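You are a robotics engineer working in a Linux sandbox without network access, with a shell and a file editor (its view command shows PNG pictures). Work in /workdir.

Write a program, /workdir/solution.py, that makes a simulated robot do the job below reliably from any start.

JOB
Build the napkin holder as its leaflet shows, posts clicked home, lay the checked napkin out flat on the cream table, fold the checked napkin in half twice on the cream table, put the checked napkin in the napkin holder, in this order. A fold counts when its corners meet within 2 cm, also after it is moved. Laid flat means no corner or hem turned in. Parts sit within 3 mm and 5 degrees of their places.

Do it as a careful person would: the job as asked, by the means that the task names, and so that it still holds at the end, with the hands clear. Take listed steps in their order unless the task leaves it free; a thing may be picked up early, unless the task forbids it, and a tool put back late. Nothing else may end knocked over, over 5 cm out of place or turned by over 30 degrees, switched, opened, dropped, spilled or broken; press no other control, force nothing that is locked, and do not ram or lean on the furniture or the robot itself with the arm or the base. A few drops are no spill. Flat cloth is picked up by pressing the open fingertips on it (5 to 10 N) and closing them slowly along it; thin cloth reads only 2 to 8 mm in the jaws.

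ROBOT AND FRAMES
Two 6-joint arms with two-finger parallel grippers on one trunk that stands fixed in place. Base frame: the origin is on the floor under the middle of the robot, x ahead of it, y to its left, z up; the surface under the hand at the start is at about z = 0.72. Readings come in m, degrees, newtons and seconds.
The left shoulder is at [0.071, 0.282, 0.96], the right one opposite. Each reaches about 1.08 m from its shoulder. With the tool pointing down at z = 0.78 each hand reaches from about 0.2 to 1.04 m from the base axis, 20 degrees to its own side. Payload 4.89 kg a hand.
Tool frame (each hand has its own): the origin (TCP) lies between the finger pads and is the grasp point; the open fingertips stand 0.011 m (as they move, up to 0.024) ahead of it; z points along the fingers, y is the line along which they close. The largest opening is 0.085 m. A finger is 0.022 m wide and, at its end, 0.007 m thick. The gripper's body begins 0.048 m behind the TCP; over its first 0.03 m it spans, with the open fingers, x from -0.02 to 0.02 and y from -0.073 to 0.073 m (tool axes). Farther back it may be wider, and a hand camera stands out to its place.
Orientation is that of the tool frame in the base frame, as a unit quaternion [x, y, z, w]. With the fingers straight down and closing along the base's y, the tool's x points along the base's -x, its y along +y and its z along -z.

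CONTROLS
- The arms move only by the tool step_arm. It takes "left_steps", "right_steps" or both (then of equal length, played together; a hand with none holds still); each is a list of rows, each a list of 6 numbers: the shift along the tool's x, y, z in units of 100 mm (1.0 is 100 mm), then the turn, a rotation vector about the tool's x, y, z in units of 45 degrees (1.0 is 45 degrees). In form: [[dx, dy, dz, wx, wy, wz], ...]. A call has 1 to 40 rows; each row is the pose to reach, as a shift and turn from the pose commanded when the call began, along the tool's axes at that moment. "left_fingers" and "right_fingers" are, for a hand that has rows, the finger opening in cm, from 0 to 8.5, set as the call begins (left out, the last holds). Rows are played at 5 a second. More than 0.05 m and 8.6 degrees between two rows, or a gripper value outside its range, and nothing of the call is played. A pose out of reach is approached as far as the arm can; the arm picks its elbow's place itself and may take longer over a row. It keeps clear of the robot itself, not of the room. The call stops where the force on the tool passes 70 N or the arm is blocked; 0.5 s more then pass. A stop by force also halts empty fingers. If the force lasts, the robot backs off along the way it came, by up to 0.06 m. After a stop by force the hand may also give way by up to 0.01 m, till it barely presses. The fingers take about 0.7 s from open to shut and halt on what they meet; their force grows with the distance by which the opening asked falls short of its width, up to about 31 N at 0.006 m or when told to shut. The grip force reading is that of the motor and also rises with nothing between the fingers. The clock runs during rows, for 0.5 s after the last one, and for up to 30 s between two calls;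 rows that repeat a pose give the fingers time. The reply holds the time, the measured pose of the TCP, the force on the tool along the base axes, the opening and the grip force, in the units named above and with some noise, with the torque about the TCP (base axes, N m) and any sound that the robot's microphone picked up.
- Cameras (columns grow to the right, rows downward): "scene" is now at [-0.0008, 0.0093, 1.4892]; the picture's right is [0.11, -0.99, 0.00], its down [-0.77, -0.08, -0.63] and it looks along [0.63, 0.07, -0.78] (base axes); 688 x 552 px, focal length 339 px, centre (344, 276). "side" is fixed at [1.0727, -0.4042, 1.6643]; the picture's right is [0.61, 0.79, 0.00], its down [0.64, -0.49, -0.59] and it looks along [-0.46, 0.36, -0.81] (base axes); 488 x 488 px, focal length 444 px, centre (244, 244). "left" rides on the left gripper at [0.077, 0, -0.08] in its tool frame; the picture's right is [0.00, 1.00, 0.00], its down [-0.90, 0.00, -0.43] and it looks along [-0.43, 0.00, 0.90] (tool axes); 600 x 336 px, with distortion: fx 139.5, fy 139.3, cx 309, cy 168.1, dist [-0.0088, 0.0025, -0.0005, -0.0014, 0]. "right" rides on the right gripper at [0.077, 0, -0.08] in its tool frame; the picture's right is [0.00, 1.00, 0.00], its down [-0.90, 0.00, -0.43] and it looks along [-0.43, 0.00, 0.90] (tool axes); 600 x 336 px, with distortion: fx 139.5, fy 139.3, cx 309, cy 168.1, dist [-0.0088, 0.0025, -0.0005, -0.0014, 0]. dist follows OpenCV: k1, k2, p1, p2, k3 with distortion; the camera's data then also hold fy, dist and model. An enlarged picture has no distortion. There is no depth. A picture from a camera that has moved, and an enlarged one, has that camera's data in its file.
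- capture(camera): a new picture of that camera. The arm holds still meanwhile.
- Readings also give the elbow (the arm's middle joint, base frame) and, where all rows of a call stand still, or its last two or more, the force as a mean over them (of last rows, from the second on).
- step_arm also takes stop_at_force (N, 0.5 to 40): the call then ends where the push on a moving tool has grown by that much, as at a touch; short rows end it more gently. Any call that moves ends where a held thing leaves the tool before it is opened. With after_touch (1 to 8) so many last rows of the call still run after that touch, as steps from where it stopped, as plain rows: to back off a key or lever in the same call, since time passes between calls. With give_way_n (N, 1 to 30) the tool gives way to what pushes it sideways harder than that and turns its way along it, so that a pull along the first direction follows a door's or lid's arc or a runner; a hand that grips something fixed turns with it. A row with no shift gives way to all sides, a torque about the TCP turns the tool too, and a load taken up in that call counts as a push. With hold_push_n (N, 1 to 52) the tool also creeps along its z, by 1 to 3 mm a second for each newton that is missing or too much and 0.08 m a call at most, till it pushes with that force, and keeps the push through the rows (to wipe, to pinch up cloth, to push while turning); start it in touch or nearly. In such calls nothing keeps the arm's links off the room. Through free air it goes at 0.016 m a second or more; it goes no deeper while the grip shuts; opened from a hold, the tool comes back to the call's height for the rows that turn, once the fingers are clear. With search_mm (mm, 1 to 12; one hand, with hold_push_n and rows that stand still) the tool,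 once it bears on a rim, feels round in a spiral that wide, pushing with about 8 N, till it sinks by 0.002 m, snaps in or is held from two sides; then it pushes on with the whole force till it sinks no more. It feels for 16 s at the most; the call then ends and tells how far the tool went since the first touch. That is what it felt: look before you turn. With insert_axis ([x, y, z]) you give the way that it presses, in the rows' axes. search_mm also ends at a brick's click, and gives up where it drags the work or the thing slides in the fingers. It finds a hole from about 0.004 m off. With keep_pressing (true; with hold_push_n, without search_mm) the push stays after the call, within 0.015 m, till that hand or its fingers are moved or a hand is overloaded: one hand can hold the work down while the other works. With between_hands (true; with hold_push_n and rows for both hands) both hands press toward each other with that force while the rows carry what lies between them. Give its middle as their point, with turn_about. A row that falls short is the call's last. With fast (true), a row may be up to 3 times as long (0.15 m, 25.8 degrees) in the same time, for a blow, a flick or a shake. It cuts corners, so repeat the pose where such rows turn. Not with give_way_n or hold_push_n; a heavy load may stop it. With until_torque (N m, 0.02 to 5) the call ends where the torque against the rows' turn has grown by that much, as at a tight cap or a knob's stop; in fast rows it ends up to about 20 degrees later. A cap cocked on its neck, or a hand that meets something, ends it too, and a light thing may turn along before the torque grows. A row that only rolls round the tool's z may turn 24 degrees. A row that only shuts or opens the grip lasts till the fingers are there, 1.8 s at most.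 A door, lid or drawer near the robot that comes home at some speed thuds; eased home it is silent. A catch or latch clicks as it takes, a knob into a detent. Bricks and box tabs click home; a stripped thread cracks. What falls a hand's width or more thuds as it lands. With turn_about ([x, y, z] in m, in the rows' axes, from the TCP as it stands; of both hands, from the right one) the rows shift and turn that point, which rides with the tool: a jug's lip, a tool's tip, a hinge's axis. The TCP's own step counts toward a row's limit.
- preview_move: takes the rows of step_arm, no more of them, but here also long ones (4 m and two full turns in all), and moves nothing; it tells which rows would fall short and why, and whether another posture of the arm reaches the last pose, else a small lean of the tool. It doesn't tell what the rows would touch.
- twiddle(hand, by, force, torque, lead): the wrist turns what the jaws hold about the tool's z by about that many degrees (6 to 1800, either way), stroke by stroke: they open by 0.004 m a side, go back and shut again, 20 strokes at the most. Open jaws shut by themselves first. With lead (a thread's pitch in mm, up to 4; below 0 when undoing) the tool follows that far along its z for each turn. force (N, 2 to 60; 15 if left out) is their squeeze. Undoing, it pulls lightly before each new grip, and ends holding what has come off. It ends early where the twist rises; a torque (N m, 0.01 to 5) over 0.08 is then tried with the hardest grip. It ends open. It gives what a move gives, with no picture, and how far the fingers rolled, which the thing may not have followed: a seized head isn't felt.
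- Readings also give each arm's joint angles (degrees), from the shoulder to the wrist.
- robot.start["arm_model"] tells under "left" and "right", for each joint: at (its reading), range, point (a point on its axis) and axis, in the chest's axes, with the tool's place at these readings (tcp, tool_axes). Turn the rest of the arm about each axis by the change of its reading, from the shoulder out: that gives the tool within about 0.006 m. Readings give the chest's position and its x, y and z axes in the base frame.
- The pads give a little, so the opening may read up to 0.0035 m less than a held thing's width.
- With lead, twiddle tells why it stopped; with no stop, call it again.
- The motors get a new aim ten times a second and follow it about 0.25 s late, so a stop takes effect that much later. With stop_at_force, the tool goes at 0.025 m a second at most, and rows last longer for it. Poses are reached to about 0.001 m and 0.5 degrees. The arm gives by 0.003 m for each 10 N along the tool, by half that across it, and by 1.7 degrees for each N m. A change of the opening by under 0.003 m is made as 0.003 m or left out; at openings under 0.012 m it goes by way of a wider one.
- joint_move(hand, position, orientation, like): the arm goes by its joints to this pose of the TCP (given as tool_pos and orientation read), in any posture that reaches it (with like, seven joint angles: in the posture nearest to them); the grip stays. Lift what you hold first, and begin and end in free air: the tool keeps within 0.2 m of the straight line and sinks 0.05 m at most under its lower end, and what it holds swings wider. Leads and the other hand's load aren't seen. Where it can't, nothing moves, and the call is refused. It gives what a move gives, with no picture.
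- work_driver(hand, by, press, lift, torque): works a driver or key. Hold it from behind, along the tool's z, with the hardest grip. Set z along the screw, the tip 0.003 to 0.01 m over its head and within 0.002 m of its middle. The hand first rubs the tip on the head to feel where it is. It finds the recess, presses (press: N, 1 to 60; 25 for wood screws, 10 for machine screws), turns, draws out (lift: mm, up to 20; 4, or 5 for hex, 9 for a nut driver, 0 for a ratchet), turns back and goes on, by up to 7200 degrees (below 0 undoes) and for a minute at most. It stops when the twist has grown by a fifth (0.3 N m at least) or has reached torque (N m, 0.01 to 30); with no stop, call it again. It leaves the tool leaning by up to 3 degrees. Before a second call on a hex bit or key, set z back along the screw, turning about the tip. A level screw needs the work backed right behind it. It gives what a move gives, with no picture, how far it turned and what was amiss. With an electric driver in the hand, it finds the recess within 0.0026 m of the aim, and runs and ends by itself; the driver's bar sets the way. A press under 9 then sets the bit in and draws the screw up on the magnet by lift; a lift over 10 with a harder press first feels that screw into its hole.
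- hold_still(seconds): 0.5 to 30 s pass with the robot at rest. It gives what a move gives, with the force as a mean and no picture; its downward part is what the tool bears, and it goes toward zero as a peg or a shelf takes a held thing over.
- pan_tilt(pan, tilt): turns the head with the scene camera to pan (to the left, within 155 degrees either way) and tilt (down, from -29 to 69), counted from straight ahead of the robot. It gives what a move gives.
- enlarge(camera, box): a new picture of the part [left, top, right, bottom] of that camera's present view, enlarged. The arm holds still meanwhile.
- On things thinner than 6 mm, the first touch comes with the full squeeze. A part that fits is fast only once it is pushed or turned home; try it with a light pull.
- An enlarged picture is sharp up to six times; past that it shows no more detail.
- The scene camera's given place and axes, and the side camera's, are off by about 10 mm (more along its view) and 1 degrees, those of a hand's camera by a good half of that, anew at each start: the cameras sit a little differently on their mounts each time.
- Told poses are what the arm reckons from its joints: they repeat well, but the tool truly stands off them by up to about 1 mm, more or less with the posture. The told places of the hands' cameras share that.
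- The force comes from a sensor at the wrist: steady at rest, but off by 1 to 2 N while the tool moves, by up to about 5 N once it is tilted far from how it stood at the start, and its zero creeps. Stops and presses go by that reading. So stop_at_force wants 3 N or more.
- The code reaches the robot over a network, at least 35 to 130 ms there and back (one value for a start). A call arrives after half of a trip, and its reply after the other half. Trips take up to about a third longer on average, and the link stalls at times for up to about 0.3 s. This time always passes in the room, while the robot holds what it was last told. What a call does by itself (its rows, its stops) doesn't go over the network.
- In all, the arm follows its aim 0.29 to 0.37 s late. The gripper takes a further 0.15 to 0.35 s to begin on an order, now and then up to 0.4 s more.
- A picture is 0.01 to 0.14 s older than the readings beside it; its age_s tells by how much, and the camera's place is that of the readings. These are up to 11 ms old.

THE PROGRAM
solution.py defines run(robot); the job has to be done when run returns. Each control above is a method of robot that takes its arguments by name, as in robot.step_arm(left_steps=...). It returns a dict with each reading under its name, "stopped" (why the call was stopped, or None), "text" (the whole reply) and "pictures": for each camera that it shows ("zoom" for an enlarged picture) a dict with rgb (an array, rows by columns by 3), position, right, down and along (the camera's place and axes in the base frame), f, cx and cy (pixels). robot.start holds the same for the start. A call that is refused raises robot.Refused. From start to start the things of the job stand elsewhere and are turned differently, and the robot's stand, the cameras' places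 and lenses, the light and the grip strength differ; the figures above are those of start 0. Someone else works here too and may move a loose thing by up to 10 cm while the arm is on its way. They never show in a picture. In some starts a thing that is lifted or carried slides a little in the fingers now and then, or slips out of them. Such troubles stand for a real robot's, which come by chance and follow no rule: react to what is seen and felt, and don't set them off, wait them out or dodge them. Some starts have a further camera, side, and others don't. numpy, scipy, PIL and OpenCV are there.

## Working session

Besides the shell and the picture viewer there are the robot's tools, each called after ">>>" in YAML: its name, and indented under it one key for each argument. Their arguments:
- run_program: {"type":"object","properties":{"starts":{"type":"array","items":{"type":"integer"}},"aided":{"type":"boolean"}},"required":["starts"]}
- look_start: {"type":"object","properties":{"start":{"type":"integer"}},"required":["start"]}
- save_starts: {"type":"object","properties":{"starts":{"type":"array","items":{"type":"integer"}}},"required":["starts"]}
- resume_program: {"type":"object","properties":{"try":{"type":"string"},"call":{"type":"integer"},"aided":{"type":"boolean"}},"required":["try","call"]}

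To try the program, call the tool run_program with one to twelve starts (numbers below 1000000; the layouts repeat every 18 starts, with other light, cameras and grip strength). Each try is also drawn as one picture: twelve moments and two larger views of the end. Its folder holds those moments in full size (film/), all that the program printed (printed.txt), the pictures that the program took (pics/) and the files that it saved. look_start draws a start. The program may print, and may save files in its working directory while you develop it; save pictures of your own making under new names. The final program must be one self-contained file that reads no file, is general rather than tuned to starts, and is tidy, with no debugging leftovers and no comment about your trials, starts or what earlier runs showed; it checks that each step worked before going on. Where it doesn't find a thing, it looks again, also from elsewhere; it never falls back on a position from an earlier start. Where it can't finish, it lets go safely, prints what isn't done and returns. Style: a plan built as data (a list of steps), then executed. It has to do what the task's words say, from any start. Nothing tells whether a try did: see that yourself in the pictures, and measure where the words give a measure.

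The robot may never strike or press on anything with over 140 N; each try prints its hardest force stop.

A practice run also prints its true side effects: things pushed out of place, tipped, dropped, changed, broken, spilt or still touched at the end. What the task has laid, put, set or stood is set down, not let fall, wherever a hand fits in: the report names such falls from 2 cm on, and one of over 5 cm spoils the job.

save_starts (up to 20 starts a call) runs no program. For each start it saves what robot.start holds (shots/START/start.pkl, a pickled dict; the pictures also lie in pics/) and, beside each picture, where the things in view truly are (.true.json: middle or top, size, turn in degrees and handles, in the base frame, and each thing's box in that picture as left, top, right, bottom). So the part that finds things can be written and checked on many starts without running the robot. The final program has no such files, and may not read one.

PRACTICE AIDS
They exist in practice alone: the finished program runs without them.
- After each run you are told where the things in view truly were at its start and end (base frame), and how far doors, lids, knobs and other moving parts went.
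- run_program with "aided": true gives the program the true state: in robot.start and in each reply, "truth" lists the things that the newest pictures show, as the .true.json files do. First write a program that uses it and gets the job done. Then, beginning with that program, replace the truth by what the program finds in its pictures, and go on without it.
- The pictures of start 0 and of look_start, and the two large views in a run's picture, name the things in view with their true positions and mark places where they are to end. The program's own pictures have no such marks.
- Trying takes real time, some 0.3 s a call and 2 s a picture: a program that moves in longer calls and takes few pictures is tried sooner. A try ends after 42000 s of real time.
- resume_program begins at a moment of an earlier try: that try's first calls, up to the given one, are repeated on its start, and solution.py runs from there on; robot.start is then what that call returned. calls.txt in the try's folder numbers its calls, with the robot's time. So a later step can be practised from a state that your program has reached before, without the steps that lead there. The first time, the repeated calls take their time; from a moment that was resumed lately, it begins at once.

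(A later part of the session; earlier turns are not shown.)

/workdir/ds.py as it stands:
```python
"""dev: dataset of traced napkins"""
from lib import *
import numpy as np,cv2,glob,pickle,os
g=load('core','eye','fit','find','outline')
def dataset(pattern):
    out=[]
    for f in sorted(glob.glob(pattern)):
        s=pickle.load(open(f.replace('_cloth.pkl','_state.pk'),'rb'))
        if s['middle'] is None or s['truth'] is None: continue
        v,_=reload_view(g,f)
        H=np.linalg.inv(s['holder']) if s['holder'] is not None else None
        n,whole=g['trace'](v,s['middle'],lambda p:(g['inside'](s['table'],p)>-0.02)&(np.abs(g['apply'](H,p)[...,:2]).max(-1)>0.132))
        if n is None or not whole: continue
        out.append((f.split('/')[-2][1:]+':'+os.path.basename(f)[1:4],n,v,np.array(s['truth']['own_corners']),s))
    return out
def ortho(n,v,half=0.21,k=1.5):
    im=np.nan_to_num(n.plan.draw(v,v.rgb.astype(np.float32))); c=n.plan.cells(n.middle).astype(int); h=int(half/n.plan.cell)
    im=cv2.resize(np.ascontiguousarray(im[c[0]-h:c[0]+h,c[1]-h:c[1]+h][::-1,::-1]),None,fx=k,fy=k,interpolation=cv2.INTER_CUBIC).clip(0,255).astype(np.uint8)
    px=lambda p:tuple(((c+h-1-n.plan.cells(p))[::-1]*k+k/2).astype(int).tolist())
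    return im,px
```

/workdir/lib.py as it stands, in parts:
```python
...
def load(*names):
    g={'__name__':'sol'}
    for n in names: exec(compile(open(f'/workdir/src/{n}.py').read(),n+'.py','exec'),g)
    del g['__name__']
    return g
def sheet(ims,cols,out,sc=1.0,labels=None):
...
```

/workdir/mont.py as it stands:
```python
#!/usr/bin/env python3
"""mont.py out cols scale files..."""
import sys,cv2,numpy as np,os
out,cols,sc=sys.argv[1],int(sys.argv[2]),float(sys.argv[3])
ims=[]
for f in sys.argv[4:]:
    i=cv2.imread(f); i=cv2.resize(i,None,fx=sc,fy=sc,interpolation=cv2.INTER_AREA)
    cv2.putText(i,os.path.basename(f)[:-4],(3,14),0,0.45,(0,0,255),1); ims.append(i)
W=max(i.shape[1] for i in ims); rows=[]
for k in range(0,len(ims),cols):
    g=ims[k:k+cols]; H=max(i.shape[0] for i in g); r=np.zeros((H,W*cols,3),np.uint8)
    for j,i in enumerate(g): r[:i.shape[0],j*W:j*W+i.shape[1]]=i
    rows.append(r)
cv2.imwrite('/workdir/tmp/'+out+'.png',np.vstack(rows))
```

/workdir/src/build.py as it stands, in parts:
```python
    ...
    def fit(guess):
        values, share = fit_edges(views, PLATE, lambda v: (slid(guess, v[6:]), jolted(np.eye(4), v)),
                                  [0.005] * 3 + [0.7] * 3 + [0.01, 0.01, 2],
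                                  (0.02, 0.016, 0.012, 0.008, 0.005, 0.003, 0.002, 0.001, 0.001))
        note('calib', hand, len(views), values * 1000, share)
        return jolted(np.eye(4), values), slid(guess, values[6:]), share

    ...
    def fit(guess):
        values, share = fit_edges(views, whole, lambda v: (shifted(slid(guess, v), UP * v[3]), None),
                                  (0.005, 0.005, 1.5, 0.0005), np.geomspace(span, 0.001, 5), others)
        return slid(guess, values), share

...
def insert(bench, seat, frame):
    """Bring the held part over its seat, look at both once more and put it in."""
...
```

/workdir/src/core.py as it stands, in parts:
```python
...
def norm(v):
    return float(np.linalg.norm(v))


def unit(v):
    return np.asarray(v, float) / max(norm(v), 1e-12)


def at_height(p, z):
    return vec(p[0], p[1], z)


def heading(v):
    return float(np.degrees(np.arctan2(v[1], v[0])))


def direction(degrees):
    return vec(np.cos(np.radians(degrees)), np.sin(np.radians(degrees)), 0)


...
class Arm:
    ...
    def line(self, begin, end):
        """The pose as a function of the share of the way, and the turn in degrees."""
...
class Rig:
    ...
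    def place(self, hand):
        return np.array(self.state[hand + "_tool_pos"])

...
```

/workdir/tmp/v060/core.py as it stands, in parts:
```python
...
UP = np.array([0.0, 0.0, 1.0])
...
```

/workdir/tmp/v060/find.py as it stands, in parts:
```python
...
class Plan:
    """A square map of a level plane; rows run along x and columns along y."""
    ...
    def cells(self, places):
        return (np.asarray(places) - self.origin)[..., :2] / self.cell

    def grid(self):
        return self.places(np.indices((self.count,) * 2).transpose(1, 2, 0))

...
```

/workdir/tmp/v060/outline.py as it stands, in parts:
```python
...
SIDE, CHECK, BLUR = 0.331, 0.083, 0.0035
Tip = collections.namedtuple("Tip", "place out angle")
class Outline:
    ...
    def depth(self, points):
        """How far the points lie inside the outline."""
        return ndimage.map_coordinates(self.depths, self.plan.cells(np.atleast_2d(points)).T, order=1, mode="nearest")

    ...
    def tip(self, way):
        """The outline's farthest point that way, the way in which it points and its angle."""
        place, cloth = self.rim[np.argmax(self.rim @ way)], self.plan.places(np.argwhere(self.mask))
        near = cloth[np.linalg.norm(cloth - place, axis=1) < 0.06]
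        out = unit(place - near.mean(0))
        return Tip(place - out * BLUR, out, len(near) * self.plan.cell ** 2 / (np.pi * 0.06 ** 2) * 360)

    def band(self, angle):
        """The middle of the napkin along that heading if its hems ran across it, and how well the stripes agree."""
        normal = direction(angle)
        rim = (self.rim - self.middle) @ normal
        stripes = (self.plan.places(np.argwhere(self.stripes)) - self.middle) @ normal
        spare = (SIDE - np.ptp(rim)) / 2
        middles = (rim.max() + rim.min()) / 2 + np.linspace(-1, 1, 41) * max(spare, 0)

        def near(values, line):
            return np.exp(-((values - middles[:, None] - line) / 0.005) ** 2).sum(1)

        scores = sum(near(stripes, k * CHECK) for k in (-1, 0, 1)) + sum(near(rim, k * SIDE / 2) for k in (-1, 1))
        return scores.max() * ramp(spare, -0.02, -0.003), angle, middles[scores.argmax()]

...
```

View /workdir/tmp/out.png

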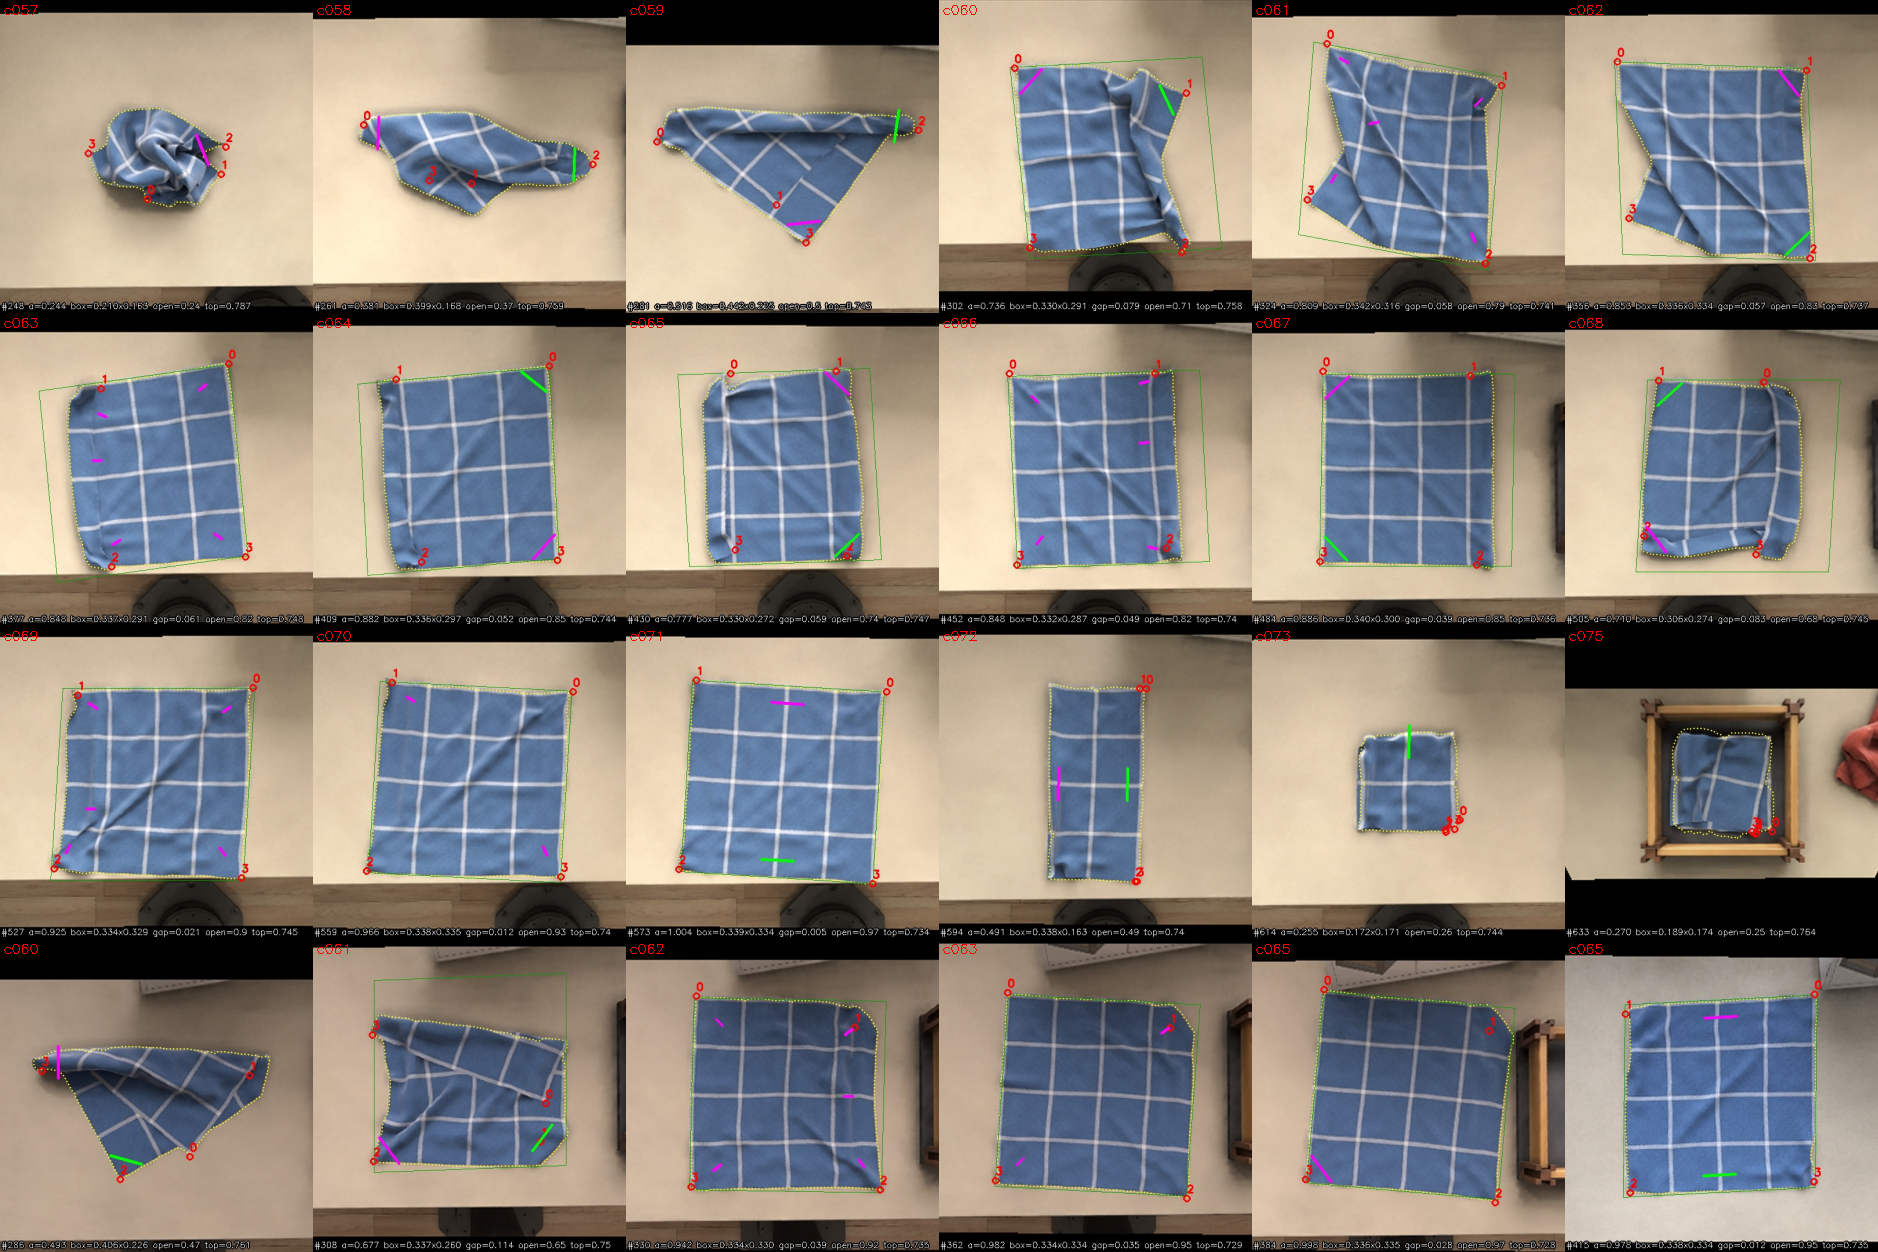

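```bash
cd /workdir; grep -n -B9 -A6 -E "1[0-9][0-9](\.[0-9])? N" runs/060_start81/log.txt | cut -c1-330 | head -50; python3 -c "
import pickle
s=pickle.load(open('runs/060_start72/d075_state.pk','rb')); print(s['truth'])
s=pickle.load(open('runs/060_start72/d071_state.pk','rb')); print(s['truth'])"; grep -h "passed 70\|force on" runs/0[56]*/log.txt | grep -v "stop_at" | cut -c1-260 | tail
```

```text
689-   >> cloth 68 #455 a=0.438 box=0.306x0.278 open=0.42 top=0.748  d=[236, 243, 305, 287, 24, 373] z=[1, 11, 15, 6]
690-   >> round [('l', [0.289, 0.19], -59, 0), ('r', [0.288, -0.063], 50, 0)]
691-   >> plan sq 1.18 0.89  apex right bite 0.05 spin 91 way -90 run 0.09 [0.4351 0.0703]
692-#456 t=840.5 real=1890 step_arm {'left_steps': 8, 'left_fingers': 5.0} | l [0.2879, 0.3097, 0.8818] F[0.2, -0.4, -0.9] o=0.0503 g=0.1 
693-#457 t=843.8 real=1892 step_arm {'right_steps': 13, 'right_fingers': 5.0} | r [0.2888, -0.1828, 0.8821] F[0.0, 0.4, -0.1] o=0.0499 g=0.2 
694-#458 t=845.5 real=1894 step_arm {'left_steps': 5, 'right_steps': 5} | l [0.2888, 0.1899, 0.8404] F[-0.2, -0.1, -1.1] o=0.0503 g=0.1 | r [0.2888, -0.0633, 0.8423] F[-0.8, 0.3, -0.2] o=0.0499 g=0.1 
695-#459 t=846.9 real=1895 step_arm {'left_steps': 4, 'right_steps': 4} | l [0.2891, 0.1897, 0.7665] F[0.7, -0.2, -0.6] o=0.0503 g=0.1 | r [0.2884, -0.0629, 0.7657] F[-0.6, 0.0, 0.3] o=0.0499 g=0.1 
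696-#460 t=848.6 real=1899 step_arm {'stop_at_force': 6, 'left_steps': 5, 'right_steps': 5} | l [0.2891, 0.1903, 0.7425] F[0.4, -0.1, -0.8] o=0.0503 g=0.1 | r [0.2875, -0.0631, 0.7431] F[-0.3, 0.1, 0.4] o=0.0499 g=0.0 
697-#461 t=850.1 real=1904 step_arm {'hold_push_n': 4.5, 'left_steps': 4, 'right_steps': 4} | l [0.289, 0.1903, 0.741] F[-0.6, 0.9, 5.6] o=0.0507 g=0.4 | r [0.2877, -0.0625, 0.7414] F[-0.9, -0.5, 5.5] o=0.0503 g=0.8 
698:#462 t=851.6 real=1910 step_arm {'hold_push_n': 4.5, 'left_steps': 5, 'left_fingers': 0.8, 'right_steps': 5, 'right_fingers': 0.8} | l [0.2885, 0.1907, 0.7455] F[-1.8, 2.0, 0.7] o=0.0039 g=1.4 | r [0.288, -0.0617, 0.7451] F[-0.4, -0.4, 1.7] o=0.0059 g=0.0 stops so far: 1, the hardest at 147 N / stopped in row 1 (left hand): 
699:#463 t=852.5 real=1915 step_arm {'left_steps': 5, 'left_fingers': 0.0, 'right_steps': 5, 'right_fingers': 0.0} | l [0.2888, 0.1904, 0.7443] F[4.4, -2.3, 4.1] o=0.0023 g=26.9 | r [0.2879, -0.0617, 0.7454] F[-0.9, 0.5, 0.8] o=0.0023 g=26.7 stops so far: 2, the hardest at 147 N / stopped in row 1 (left hand): the force on the t
700-   >> pinch [(0.0023, 26.9), (0.0023, 26.7)]
701:#464 t=854.2 real=1925 step_arm {'hold_push_n': 6, 'right_steps': 5} | r [0.288, -0.0616, 0.745] F[-0.4, 0.5, 0.6] o=0.0023 g=26.7 stops so far: 2, the hardest at 147 N
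702:#465 t=858.4 real=1947 step_arm {'hold_push_n': 6, 'right_steps': 9, 'right_fingers': 7.000000000000001} | r [0.2834, -0.0572, 0.7359] F[0.5, 0.3, 5.6] o=0.0714 g=2.0 stops so far: 2, the hardest at 147 N
703:#466 t=860.0 real=1955 step_arm {'right_steps': 5} | r [0.2831, -0.0591, 0.8338] F[-0.4, 0.2, 0.1] o=0.071 g=0.1 stops so far: 2, the hardest at 147 N
704:#467 t=861.7 real=1963 step_arm {'right_steps': 3, 'right_fingers': 5.0} | r [0.283, -0.0593, 0.8337] F[-0.5, 0.5, 0.2] o=0.0495 g=0.0 stops so far: 2, the hardest at 147 N
705:#468 t=863.0 real=1970 step_arm {'right_steps': 3} | r [0.2879, -0.0634, 0.766] F[-0.6, 0.6, 0.1] o=0.0495 g=0.2 stops so far: 2, the hardest at 147 N
706:#469 t=864.6 real=1979 step_arm {'stop_at_force': 6, 'right_steps': 5} | r [0.2883, -0.0633, 0.7432] F[-0.5, 0.0, 0.4] o=0.0495 g=0.1 stops so far: 2, the hardest at 147 N
707:#470 t=866.1 real=1987 step_arm {'hold_push_n': 2.5, 'right_steps': 4} | r [0.2879, -0.0633, 0.7408] F[-0.6, 0.0, 3.0] o=0.0495 g=0.0 stops so far: 2, the hardest at 147 N
708:#471 t=869.2 real=2003 step_arm {'hold_push_n': 2.5, 'right_steps': 5, 'right_fingers': 0.8} | r [0.288, -0.0631, 0.7445] F[-1.1, -0.7, 3.2] o=0.0066 g=0.3 stops so far: 2, the hardest at 147 N
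709:#472 t=870.8 real=2013 step_arm {'right_steps': 5, 'right_fingers': 0.0} | r [0.2878, -0.0632, 0.7454] F[-0.8, 0.6, 0.2] o=0.0023 g=23.8 stops so far: 2, the hardest at 147 N
710-   >> pinch [(0.0023, 23.8)]
711:#473 t=872.5 real=2026 step_arm {'hold_push_n': 6, 'right_steps': 5} | r [0.2882, -0.063, 0.7444] F[-1.6, -1.1, 5.7] o=0.0023 g=24.6 stops so far: 2, the hardest at 147 N
712:#474 t=874.6 real=2037 step_arm {'hold_push_n': 6, 'right_steps': 7, 'right_fingers': 7.000000000000001} | r [0.2844, -0.0595, 0.7385] F[-0.4, 0.0, -0.1] o=0.0706 g=0.0 stops so far: 2, the hardest at 147 N
713:#475 t=876.2 real=2046 step_arm {'right_steps': 5} | r [0.2839, -0.0599, 0.8383] F[-0.2, 0.2, -0.1] o=0.0706 g=0.0 stops so far: 2, the hardest at 147 N
714:#476 t=877.9 real=2055 step_arm {'right_steps': 3, 'right_fingers': 5.0} | r [0.2838, -0.0597, 0.8384] F[-0.4, 0.0, -0.1] o=0.0503 g=0.1 stops so far: 2, the hardest at 147 N
715:#477 t=879.4 real=2062 step_arm {'right_steps': 4} | r [0.2883, -0.0636, 0.766] F[-0.4, 0.2, 0.1] o=0.0503 g=0.0 stops so far: 2, the hardest at 147 N
716:#478 t=881.0 real=2070 step_arm {'stop_at_force': 6, 'right_steps': 5} | r [0.2881, -0.063, 0.7427] F[-0.3, 0.1, -0.1] o=0.0503 g=0.0 stops so far: 2, the hardest at 147 N
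717:#479 t=882.5 real=2079 step_arm {'hold_push_n': 2, 'right_steps': 4} | r [0.288, -0.0629, 0.7411] F[-0.4, 0.3, 0.3] o=0.0503 g=0.1 stops so far: 2, the hardest at 147 N
718:#480 t=884.7 real=2092 step_arm {'hold_push_n': 2, 'right_steps': 5, 'right_fingers': 0.8} | r [0.2879, -0.0629, 0.7443] F[-1.0, -0.1, 3.3] o=0.0055 g=0.1 stops so far: 2, the hardest at 147 N
719:#481 t=886.4 real=2101 step_arm {'right_steps': 5, 'right_fingers': 0.0} | r [0.2879, -0.0628, 0.7444] F[-0.1, 0.6, 0.2] o=0.0023 g=27.3 stops so far: 2, the hardest at 147 N
720-   >> pinch [(0.0023, 27.3)]
721:#482 t=891.2 real=2132 step_arm {'left_steps': 20, 'right_steps': 20} | l [0.3159, 0.3243, 1.1189] F[0.2, -0.2, -1.5] o=0.0023 g=27.1 | r [0.5519, 0.3195, 1.1205] F[-1.0, 0.7, 0.2] o=0.0023 g=26.7 stops so far: 2, the hardest at 147 N
722:#483 t=892.7 real=2141 step_arm {'stop_at_force': 3, 'left_steps': 6, 'right_steps': 6} | l [0.3066, 0.3249, 1.1188] F[2.0, 0.3, -1.1] o=0.0023 g=26.4 | r [0.561, 0.3196, 1.12] F[-2.9, 0.4, 0.7] o=0.0023 g=26.2 stops so far: 2, the hardest at 147 N / stopped in row 4 (left hand): the force on the tool changed by as much as w
723-   >> span 0.24 0.259
724-#484 t=892.7 real=2141 enlarge {'camera': 'side', 'box': [167, 124, 453, 410]} 
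725-#485 t=892.7 real=2142 enlarge {'camera': 'scene', 'box': [116, 134, 408, 369]} 
726:#486 t=897.7 real=2173 step_arm {'left_steps': 21, 'right_steps': 21} | l [0.3095, -0.0728, 0.7508] F[0.3, 0.4, -0.8] o=0.0023 g=26.6 | r [0.561, -0.0693, 0.7511] F[-0.7, 0.8, -0.1] o=0.0023 g=26.9 stops so far: 2, the hardest at 147 N
727-#487 t=897.7 real=2174 enlarge {'camera': 'left', 'box': [195, 90, 425, 280]} 
728-   >> laid o 0.0023 [[569, -76, 14], [555, 168, 9], [583, -86, 33], [288, -95, 16]] d [244, 257, 296, 282, 26, 375] tool [[30, -7, 15]]
729-#488 t=897.7 real=2174 enlarge {'camera': 'right', 'box': [195, 90, 425, 280]} 
730-   >> laid o 0.0023 [[569, -76, 14], [555, 168, 9], [583, -86, 33], [288, -95, 16]] d [244, 257, 296, 282, 26, 375] tool [[10, 0, 17], [28, -1, -2]]
731:#489 t=899.5 real=2187 step_arm {'hold_push_n': 6, 'left_steps': 5, 'right_steps': 5} | l [0.3095, -0.0725, 0.7446] F[-0.4, 1.7, 7.5] o=0.0023 g=27.1 | r [0.5611, -0.0691, 0.7451] F[-1.5, -0.8, 8.0] o=0.0023 g=26.9 stops so far: 2, the hardest at 147 N
732:#490 t=903.1 real=2203 step_arm {'hold_push_n': 6, 'left_steps': 12, 'left_fingers': 7.000000000000001, 'right_steps': 12, 'right_fingers': 7.000000000000001} | l [0.3219, -0.091, 0.7374] F[-0.4, 0.3, 10.4] o=0.0683 g=7.2 | r [0.5537, -0.0779, 0.736] F[-1.3, 0.2, 7.0] o=0.071 g=0.9 stops so far: 2, the hardest at 147 N
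733:#491 t=904.8 real=2207 step_arm {'left_steps': 5, 'right_steps': 5} | l [0.3205, -0.0897, 0.8346] F[0.1, -0.4, -1.5] o=0.0698 g=0.1 | r [0.553, -0.0783, 0.8328] F[-0.8, 0.3, -0.3] o=0.0698 g=0.0 stops so far: 2, the hardest at 147 N
734:#492 t=906.5 real=2208 step_arm {'left_steps': 5, 'right_steps': 5} | l [0.2934, 0.0436, 0.8341] F[0.2, -0.3, -0.8] o=0.0698 g=0.1 | r [0.5037, -0.1925, 0.8327] F[-0.1, 0.1, -0.3] o=0.0698 g=0.0 stops so far: 2, the hardest at 147 N
735:#493 t=911.3 real=2212 step_arm {'right_steps': 20} | r [0.33, -0.7503, 1.081] F[0.6, 0.1, 0.1] o=0.0698 g=0.0 stops so far: 2, the hardest at 147 N
736:#494 t=913.4 real=2213 step_arm {'left_steps': 7, 'left_fingers': 8.5} | l [0.4792, 0.0719, 1.0986] F[0.0, -0.1, -1.0] o=0.085 g=0.1 stops so far: 2, the hardest at 147 N
737-#495 t=913.4 real=2214 enlarge {'camera': 'left', 'box': [196, 0, 416, 185]} 
738-   >> cloth 69 #495 a=0.422 box=0.317x0.284 open=0.42 top=0.75  d=[254, 259, 297, 277, 28, 376] z=[8, 9, 29, 6]
{'name': 'checked napkin', 'centre': [0.64, -0.374, 0.738], 'corners': [[0.569, -0.292, 0.748], [0.559, -0.465, 0.737], [0.72, -0.462, 0.744], [0.716, -0.304, 0.746]], 'top_z': 0.764, 'own_corners': [[0.559, -0.465, 0.737], [0.557, -0.438, 0.744], [0.555, -0.436, 0.745], [0.559, -0.43, 0.75]], 'lies_open': 0.25}
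{'name': 'checked napkin', 'centre': [0.612, 0.209, 0.722], 'corners': [[0.437, 0.056, 0.727], [0.768, 0.032, 0.721], [0.788, 0.36, 0.734], [0.462, 0.39, 0.721]], 'top_z': 0.734, 'own_corners': [[0.768, 0.032, 0.721], [0.788, 0.36, 0.734], [0.462, 0.39, 0.721], [0.437, 0.056, 0.727]], 'lies_open': 0.97}
#462 t=851.6 real=1910 step_arm {'hold_push_n': 4.5, 'left_steps': 5, 'left_fingers': 0.8, 'right_steps': 5, 'right_fingers': 0.8} | l [0.2885, 0.1907, 0.7455] F[-1.8, 2.0, 0.7] o=0.0039 g=1.4 | r [0.288, -0.0617, 0.7451] F[-0.4, -0.4, 1.7] o=0.0059 g=0.0 stop
#463 t=852.5 real=1915 step_arm {'left_steps': 5, 'left_fingers': 0.0, 'right_steps': 5, 'right_fingers': 0.0} | l [0.2888, 0.1904, 0.7443] F[4.4, -2.3, 4.1] o=0.0023 g=26.9 | r [0.2879, -0.0617, 0.7454] F[-0.9, 0.5, 0.8] o=0.0023 g=26.7 stops so far: 2, the h
```

```bash
cd /workdir; sed -n '698,699p' runs/060_start81/log.txt | cut -c230-900; grep -o -h "the hardest at [0-9]* N" runs/0[3-6]*/log.txt | sort | uniq -c; for f in runs/0[3-6]*/log.txt; do grep -m2 "stops so far.*stopped in" $f | cut -c1-420 | sed "s|^|$f |"; done | tail -12; ls runs/060_start81 | grep -v "^[cds][0-9]"; grep -n -i "147" runs/060_start81/calls.txt | head
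```

```text
 -0.4, 1.7] o=0.0059 g=0.0 stops so far: 1, the hardest at 147 N / stopped in row 1 (left hand): the force on the tool passed its limit at 147 N (the readings are from after the stop); the commanded pose is now the measured one
3 g=26.7 stops so far: 2, the hardest at 147 N / stopped in row 1 (left hand): the force on the tool passed its limit at 83 N (the readings are from after the stop); the commanded pose is now the measured one
    196 the hardest at 147 N
     24 the hardest at 73 N
    154 the hardest at 77 N
      5 the hardest at 78 N
    194 the hardest at 79 N
      1 the hardest at 90 N
    555 the hardest at 96 N
runs/032_start25/log.txt #490 t=1020.1 real=2726 step_arm {'left_steps': 10, 'left_fingers': 1.4000000000000001} | l [0.7808, 0.07, 0.7777] F[-0.5, -2.3, -4.7] o=0.0255 g=0.1 stops so far: 1, the hardest at 79 N / stopped in row 4 (left hand): the force on the tool passed its limit at 79 N (the readings are from after the stop); the commanded pose is now the measured one
runs/032_start25/log.txt #491 t=1021.3 real=2727 step_arm {'left_steps': 13, 'left_fingers': 8.5} | l [0.7677, 0.0717, 0.7784] F[0.2, -1.4, -5.9] o=0.078 g=1.6 stops so far: 2, the hardest at 90 N / stopped in row 4 (left hand): the force on the tool passed its limit at 90 N (the readings are from after the stop); the commanded pose is now the measured one
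runs/032_start27/log.txt #394 t=829.9 real=2354 step_arm {'hold_push_n': 6, 'left_steps': 12, 'left_fingers': 8.4} | l [0.7142, 0.1219, 0.7431] F[-8.1, -1.4, 7.5] o=0.0762 g=0.8 stops so far: 1, the hardest at 73 N / stopped in row 7 (left hand): the force on the tool passed its limit at 73 N (the readings are from after the stop); the commanded pose is now the measured one
runs/032_start27/log.txt #418 t=872.1 real=2541 step_arm {'hold_push_n': 6, 'left_steps': 12, 'left_fingers': 8.4} | l [0.7192, -0.0331, 0.7477] F[-6.9, 1.4, 6.5] o=0.0848 g=0.6 stops so far: 2, the hardest at 77 N / stopped in row 9 (left hand): the force on the tool passed its limit at 77 N (the readings are from after the stop); the commanded pose is now the measured one
runs/043_start28/log.txt #33 t=1187.0 real=177 step_arm {'right_steps': 8} | r [0.5831, 0.0718, 0.7498] F[-11.7, 0.8, -1.5] o=0.0424 g=5.6 stops so far: 1, the hardest at 78 N / stopped in row 7 (right hand): the force on the tool passed its limit at 78 N (the readings are from after the stop); the commanded pose is now the measured one
runs/043_start28/log.txt #35 t=1189.3 real=186 step_arm {'right_steps': 14} | r [0.5924, 0.056, 0.7552] F[-0.1, 1.2, -0.5] o=0.0688 g=0.0 stops so far: 2, the hardest at 78 N / stopped in row 9 (right hand): the force on the tool passed its limit at 73 N (the readings are from after the stop); the commanded pose is now the measured one
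runs/060_start81/log.txt #462 t=851.6 real=1910 step_arm {'hold_push_n': 4.5, 'left_steps': 5, 'left_fingers': 0.8, 'right_steps': 5, 'right_fingers': 0.8} | l [0.2885, 0.1907, 0.7455] F[-1.8, 2.0, 0.7] o=0.0039 g=1.4 | r [0.288, -0.0617, 0.7451] F[-0.4, -0.4, 1.7] o=0.0059 g=0.0 stops so far: 1, the hardest at 147 N / stopped in row 1 (left hand): the force on the tool passed its limit at 147 N (the readings are from after the stop); the co
runs/060_start81/log.txt #463 t=852.5 real=1915 step_arm {'left_steps': 5, 'left_fingers': 0.0, 'right_steps': 5, 'right_fingers': 0.0} | l [0.2888, 0.1904, 0.7443] F[4.4, -2.3, 4.1] o=0.0023 g=26.9 | r [0.2879, -0.0617, 0.7454] F[-0.9, 0.5, 0.8] o=0.0023 g=26.7 stops so far: 2, the hardest at 147 N / stopped in row 1 (left hand): the force on the tool passed its limit at 83 N (the readings are from after the stop); the commanded pose is now
calls.txt
film
film.png
log.txt
pics
printed.txt
solution.py
90:90 147.5 s step_arm
147:147 234.2 s enlarge
596:596 1147.2 s step_arm
```

```bash
cd /workdir; ls runs/060_start81/s4[4-9]* ; ./mont.py out 3 1.0 runs/060_start81/c067.jpg runs/060_start81/c068.jpg $(ls runs/060_start81/s4[3-5]*laid.jpg | tail -2) $(ls runs/060_start81/s48[78]*laid.jpg); grep -c ">> pinch" runs/0[5-6]*/log.txt | awk -F: '{s+=$2} END{print s}'
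```

```text
runs/060_start81/s445s_hang.jpg
runs/060_start81/s446_hang.png
runs/060_start81/s448l_laid.jpg
runs/060_start81/s449r_laid.jpg
runs/060_start81/s484s_hang.jpg
runs/060_start81/s485_hang.png
runs/060_start81/s487l_laid.jpg
runs/060_start81/s488r_laid.jpg
401
```

View /workdir/tmp/out.png

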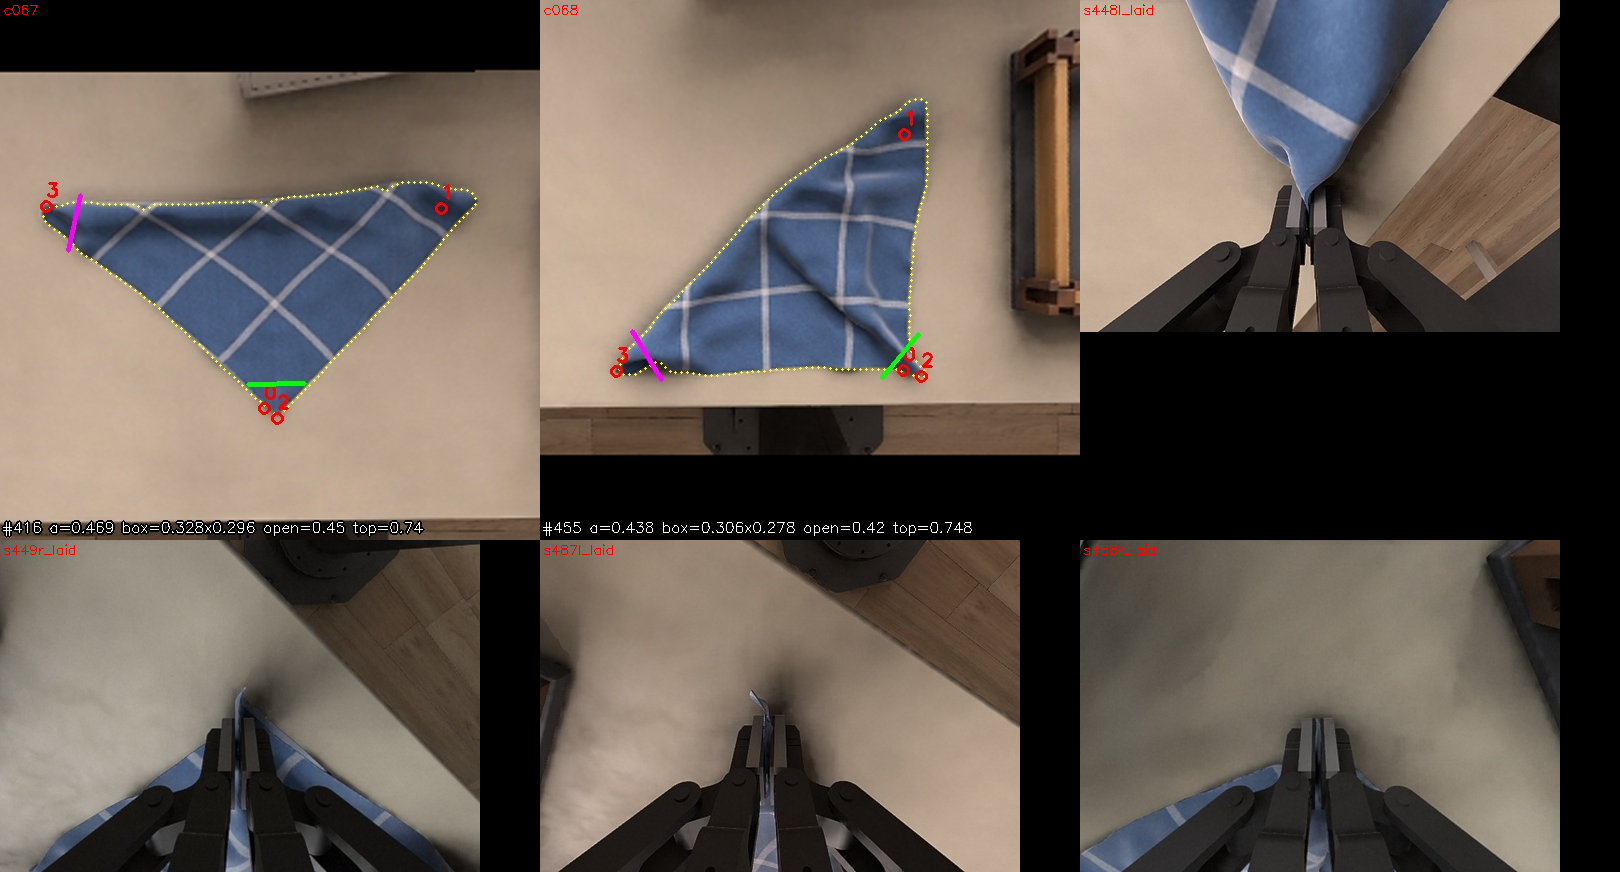

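```bash
cd /workdir; python3 - <<'EOF'
s=open('src/outline.py').read()
s=s.replace('''    def band(self, angle):''','''    def top_corner(self, tip, reach=0.07):
        """The top layer's corner near that tip, told by the two stripes that cross one check from it, or None."""
        places = Plan(tip.place, reach, 0.002).grid().reshape(-1, 3)
        places = places[(np.linalg.norm(places - tip.place, axis=1) < reach) & (self.depth(places) > -0.018)]
        stripes, run, fits = ndimage.gaussian_filter(self.stripes.astype(float), 1.5), np.arange(0.012, 0.145, 0.004), []
        for angle, skew in itertools.product(range(-27, 28, 3), (-4, -2, 0, 2, 4)):
            a, b = (direction(heading(-tip.out) + angle + side * (45 + skew)) for side in (1, -1))
            lines = places[:, None, None] + np.array([CHECK * a + np.outer(run, b), CHECK * b + np.outer(run, a)])
            scores = np.sqrt(ndimage.map_coordinates(stripes, np.moveaxis(self.plan.cells(lines), -1, 0), order=1).mean(2).prod(1))
            fits.append((scores.max(), Tip(at_height(places[scores.argmax()], tip.place[2]), -unit(a + b), 90 + 2 * skew)))
        score, corner = max(fits, key=lambda fit: fit[0])
        return corner, score

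    def band(self, angle):''')
open('src/outline.py','w').write(s)
EOF
cat > tmp/tc.py <<'EOF'
import sys; sys.path.insert(0,'/workdir')
from ds import *
globals().update(g)
D=sum((dataset(p) for p in ['runs/060_*/d*_cloth.pkl','runs/059_*/d*_cloth.pkl']),[])
pickle.dump([(a,c,s) for a,n,v,c,s in D],open('tmp/dsinfo.pk','wb'))
ims=[];L=[]
for name,n,v,c,s in D:
    ways=[direction(a) for a in range(0,360,10)]; longest=max(ways,key=lambda w:np.ptp(n.rim@w)); ends=[n.tip(w) for w in(longest,-longest)]
    if not(.38<n.share<.65 and norm(ends[0].place-ends[1].place)>.36): continue
    up=unit(np.cross(UP,ends[0].place-ends[1].place)); up*=np.sign(up@(n.middle-ends[0].place)); apex=n.tip(up)
    if (apex.place-ends[0].place)@up<.165 or apex.angle>135: continue
    t=time.time(); k,sc=n.top_corner(apex); t=time.time()-t
    im,px=ortho(n,v,half=.23,k=1.0)
    for p in c: cv2.circle(im,px(p),3,(255,0,0),-1)
    cv2.circle(im,px(k.place),5,(0,255,0),1); cv2.line(im,px(k.place),px(k.place-k.out*.054),(0,255,0),1)
    ims.append(im); L.append(f'{name[7:]} {sc:.2f} {min(norm((p-k.place)[:2]) for p in c)*1000:.0f}')
print(len(D),len(ims),t); sheet(ims[:48],8,'out',1,L)
EOF
python3 tmp/tc.py
```

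```text
225 60 0.47729063034057617
```

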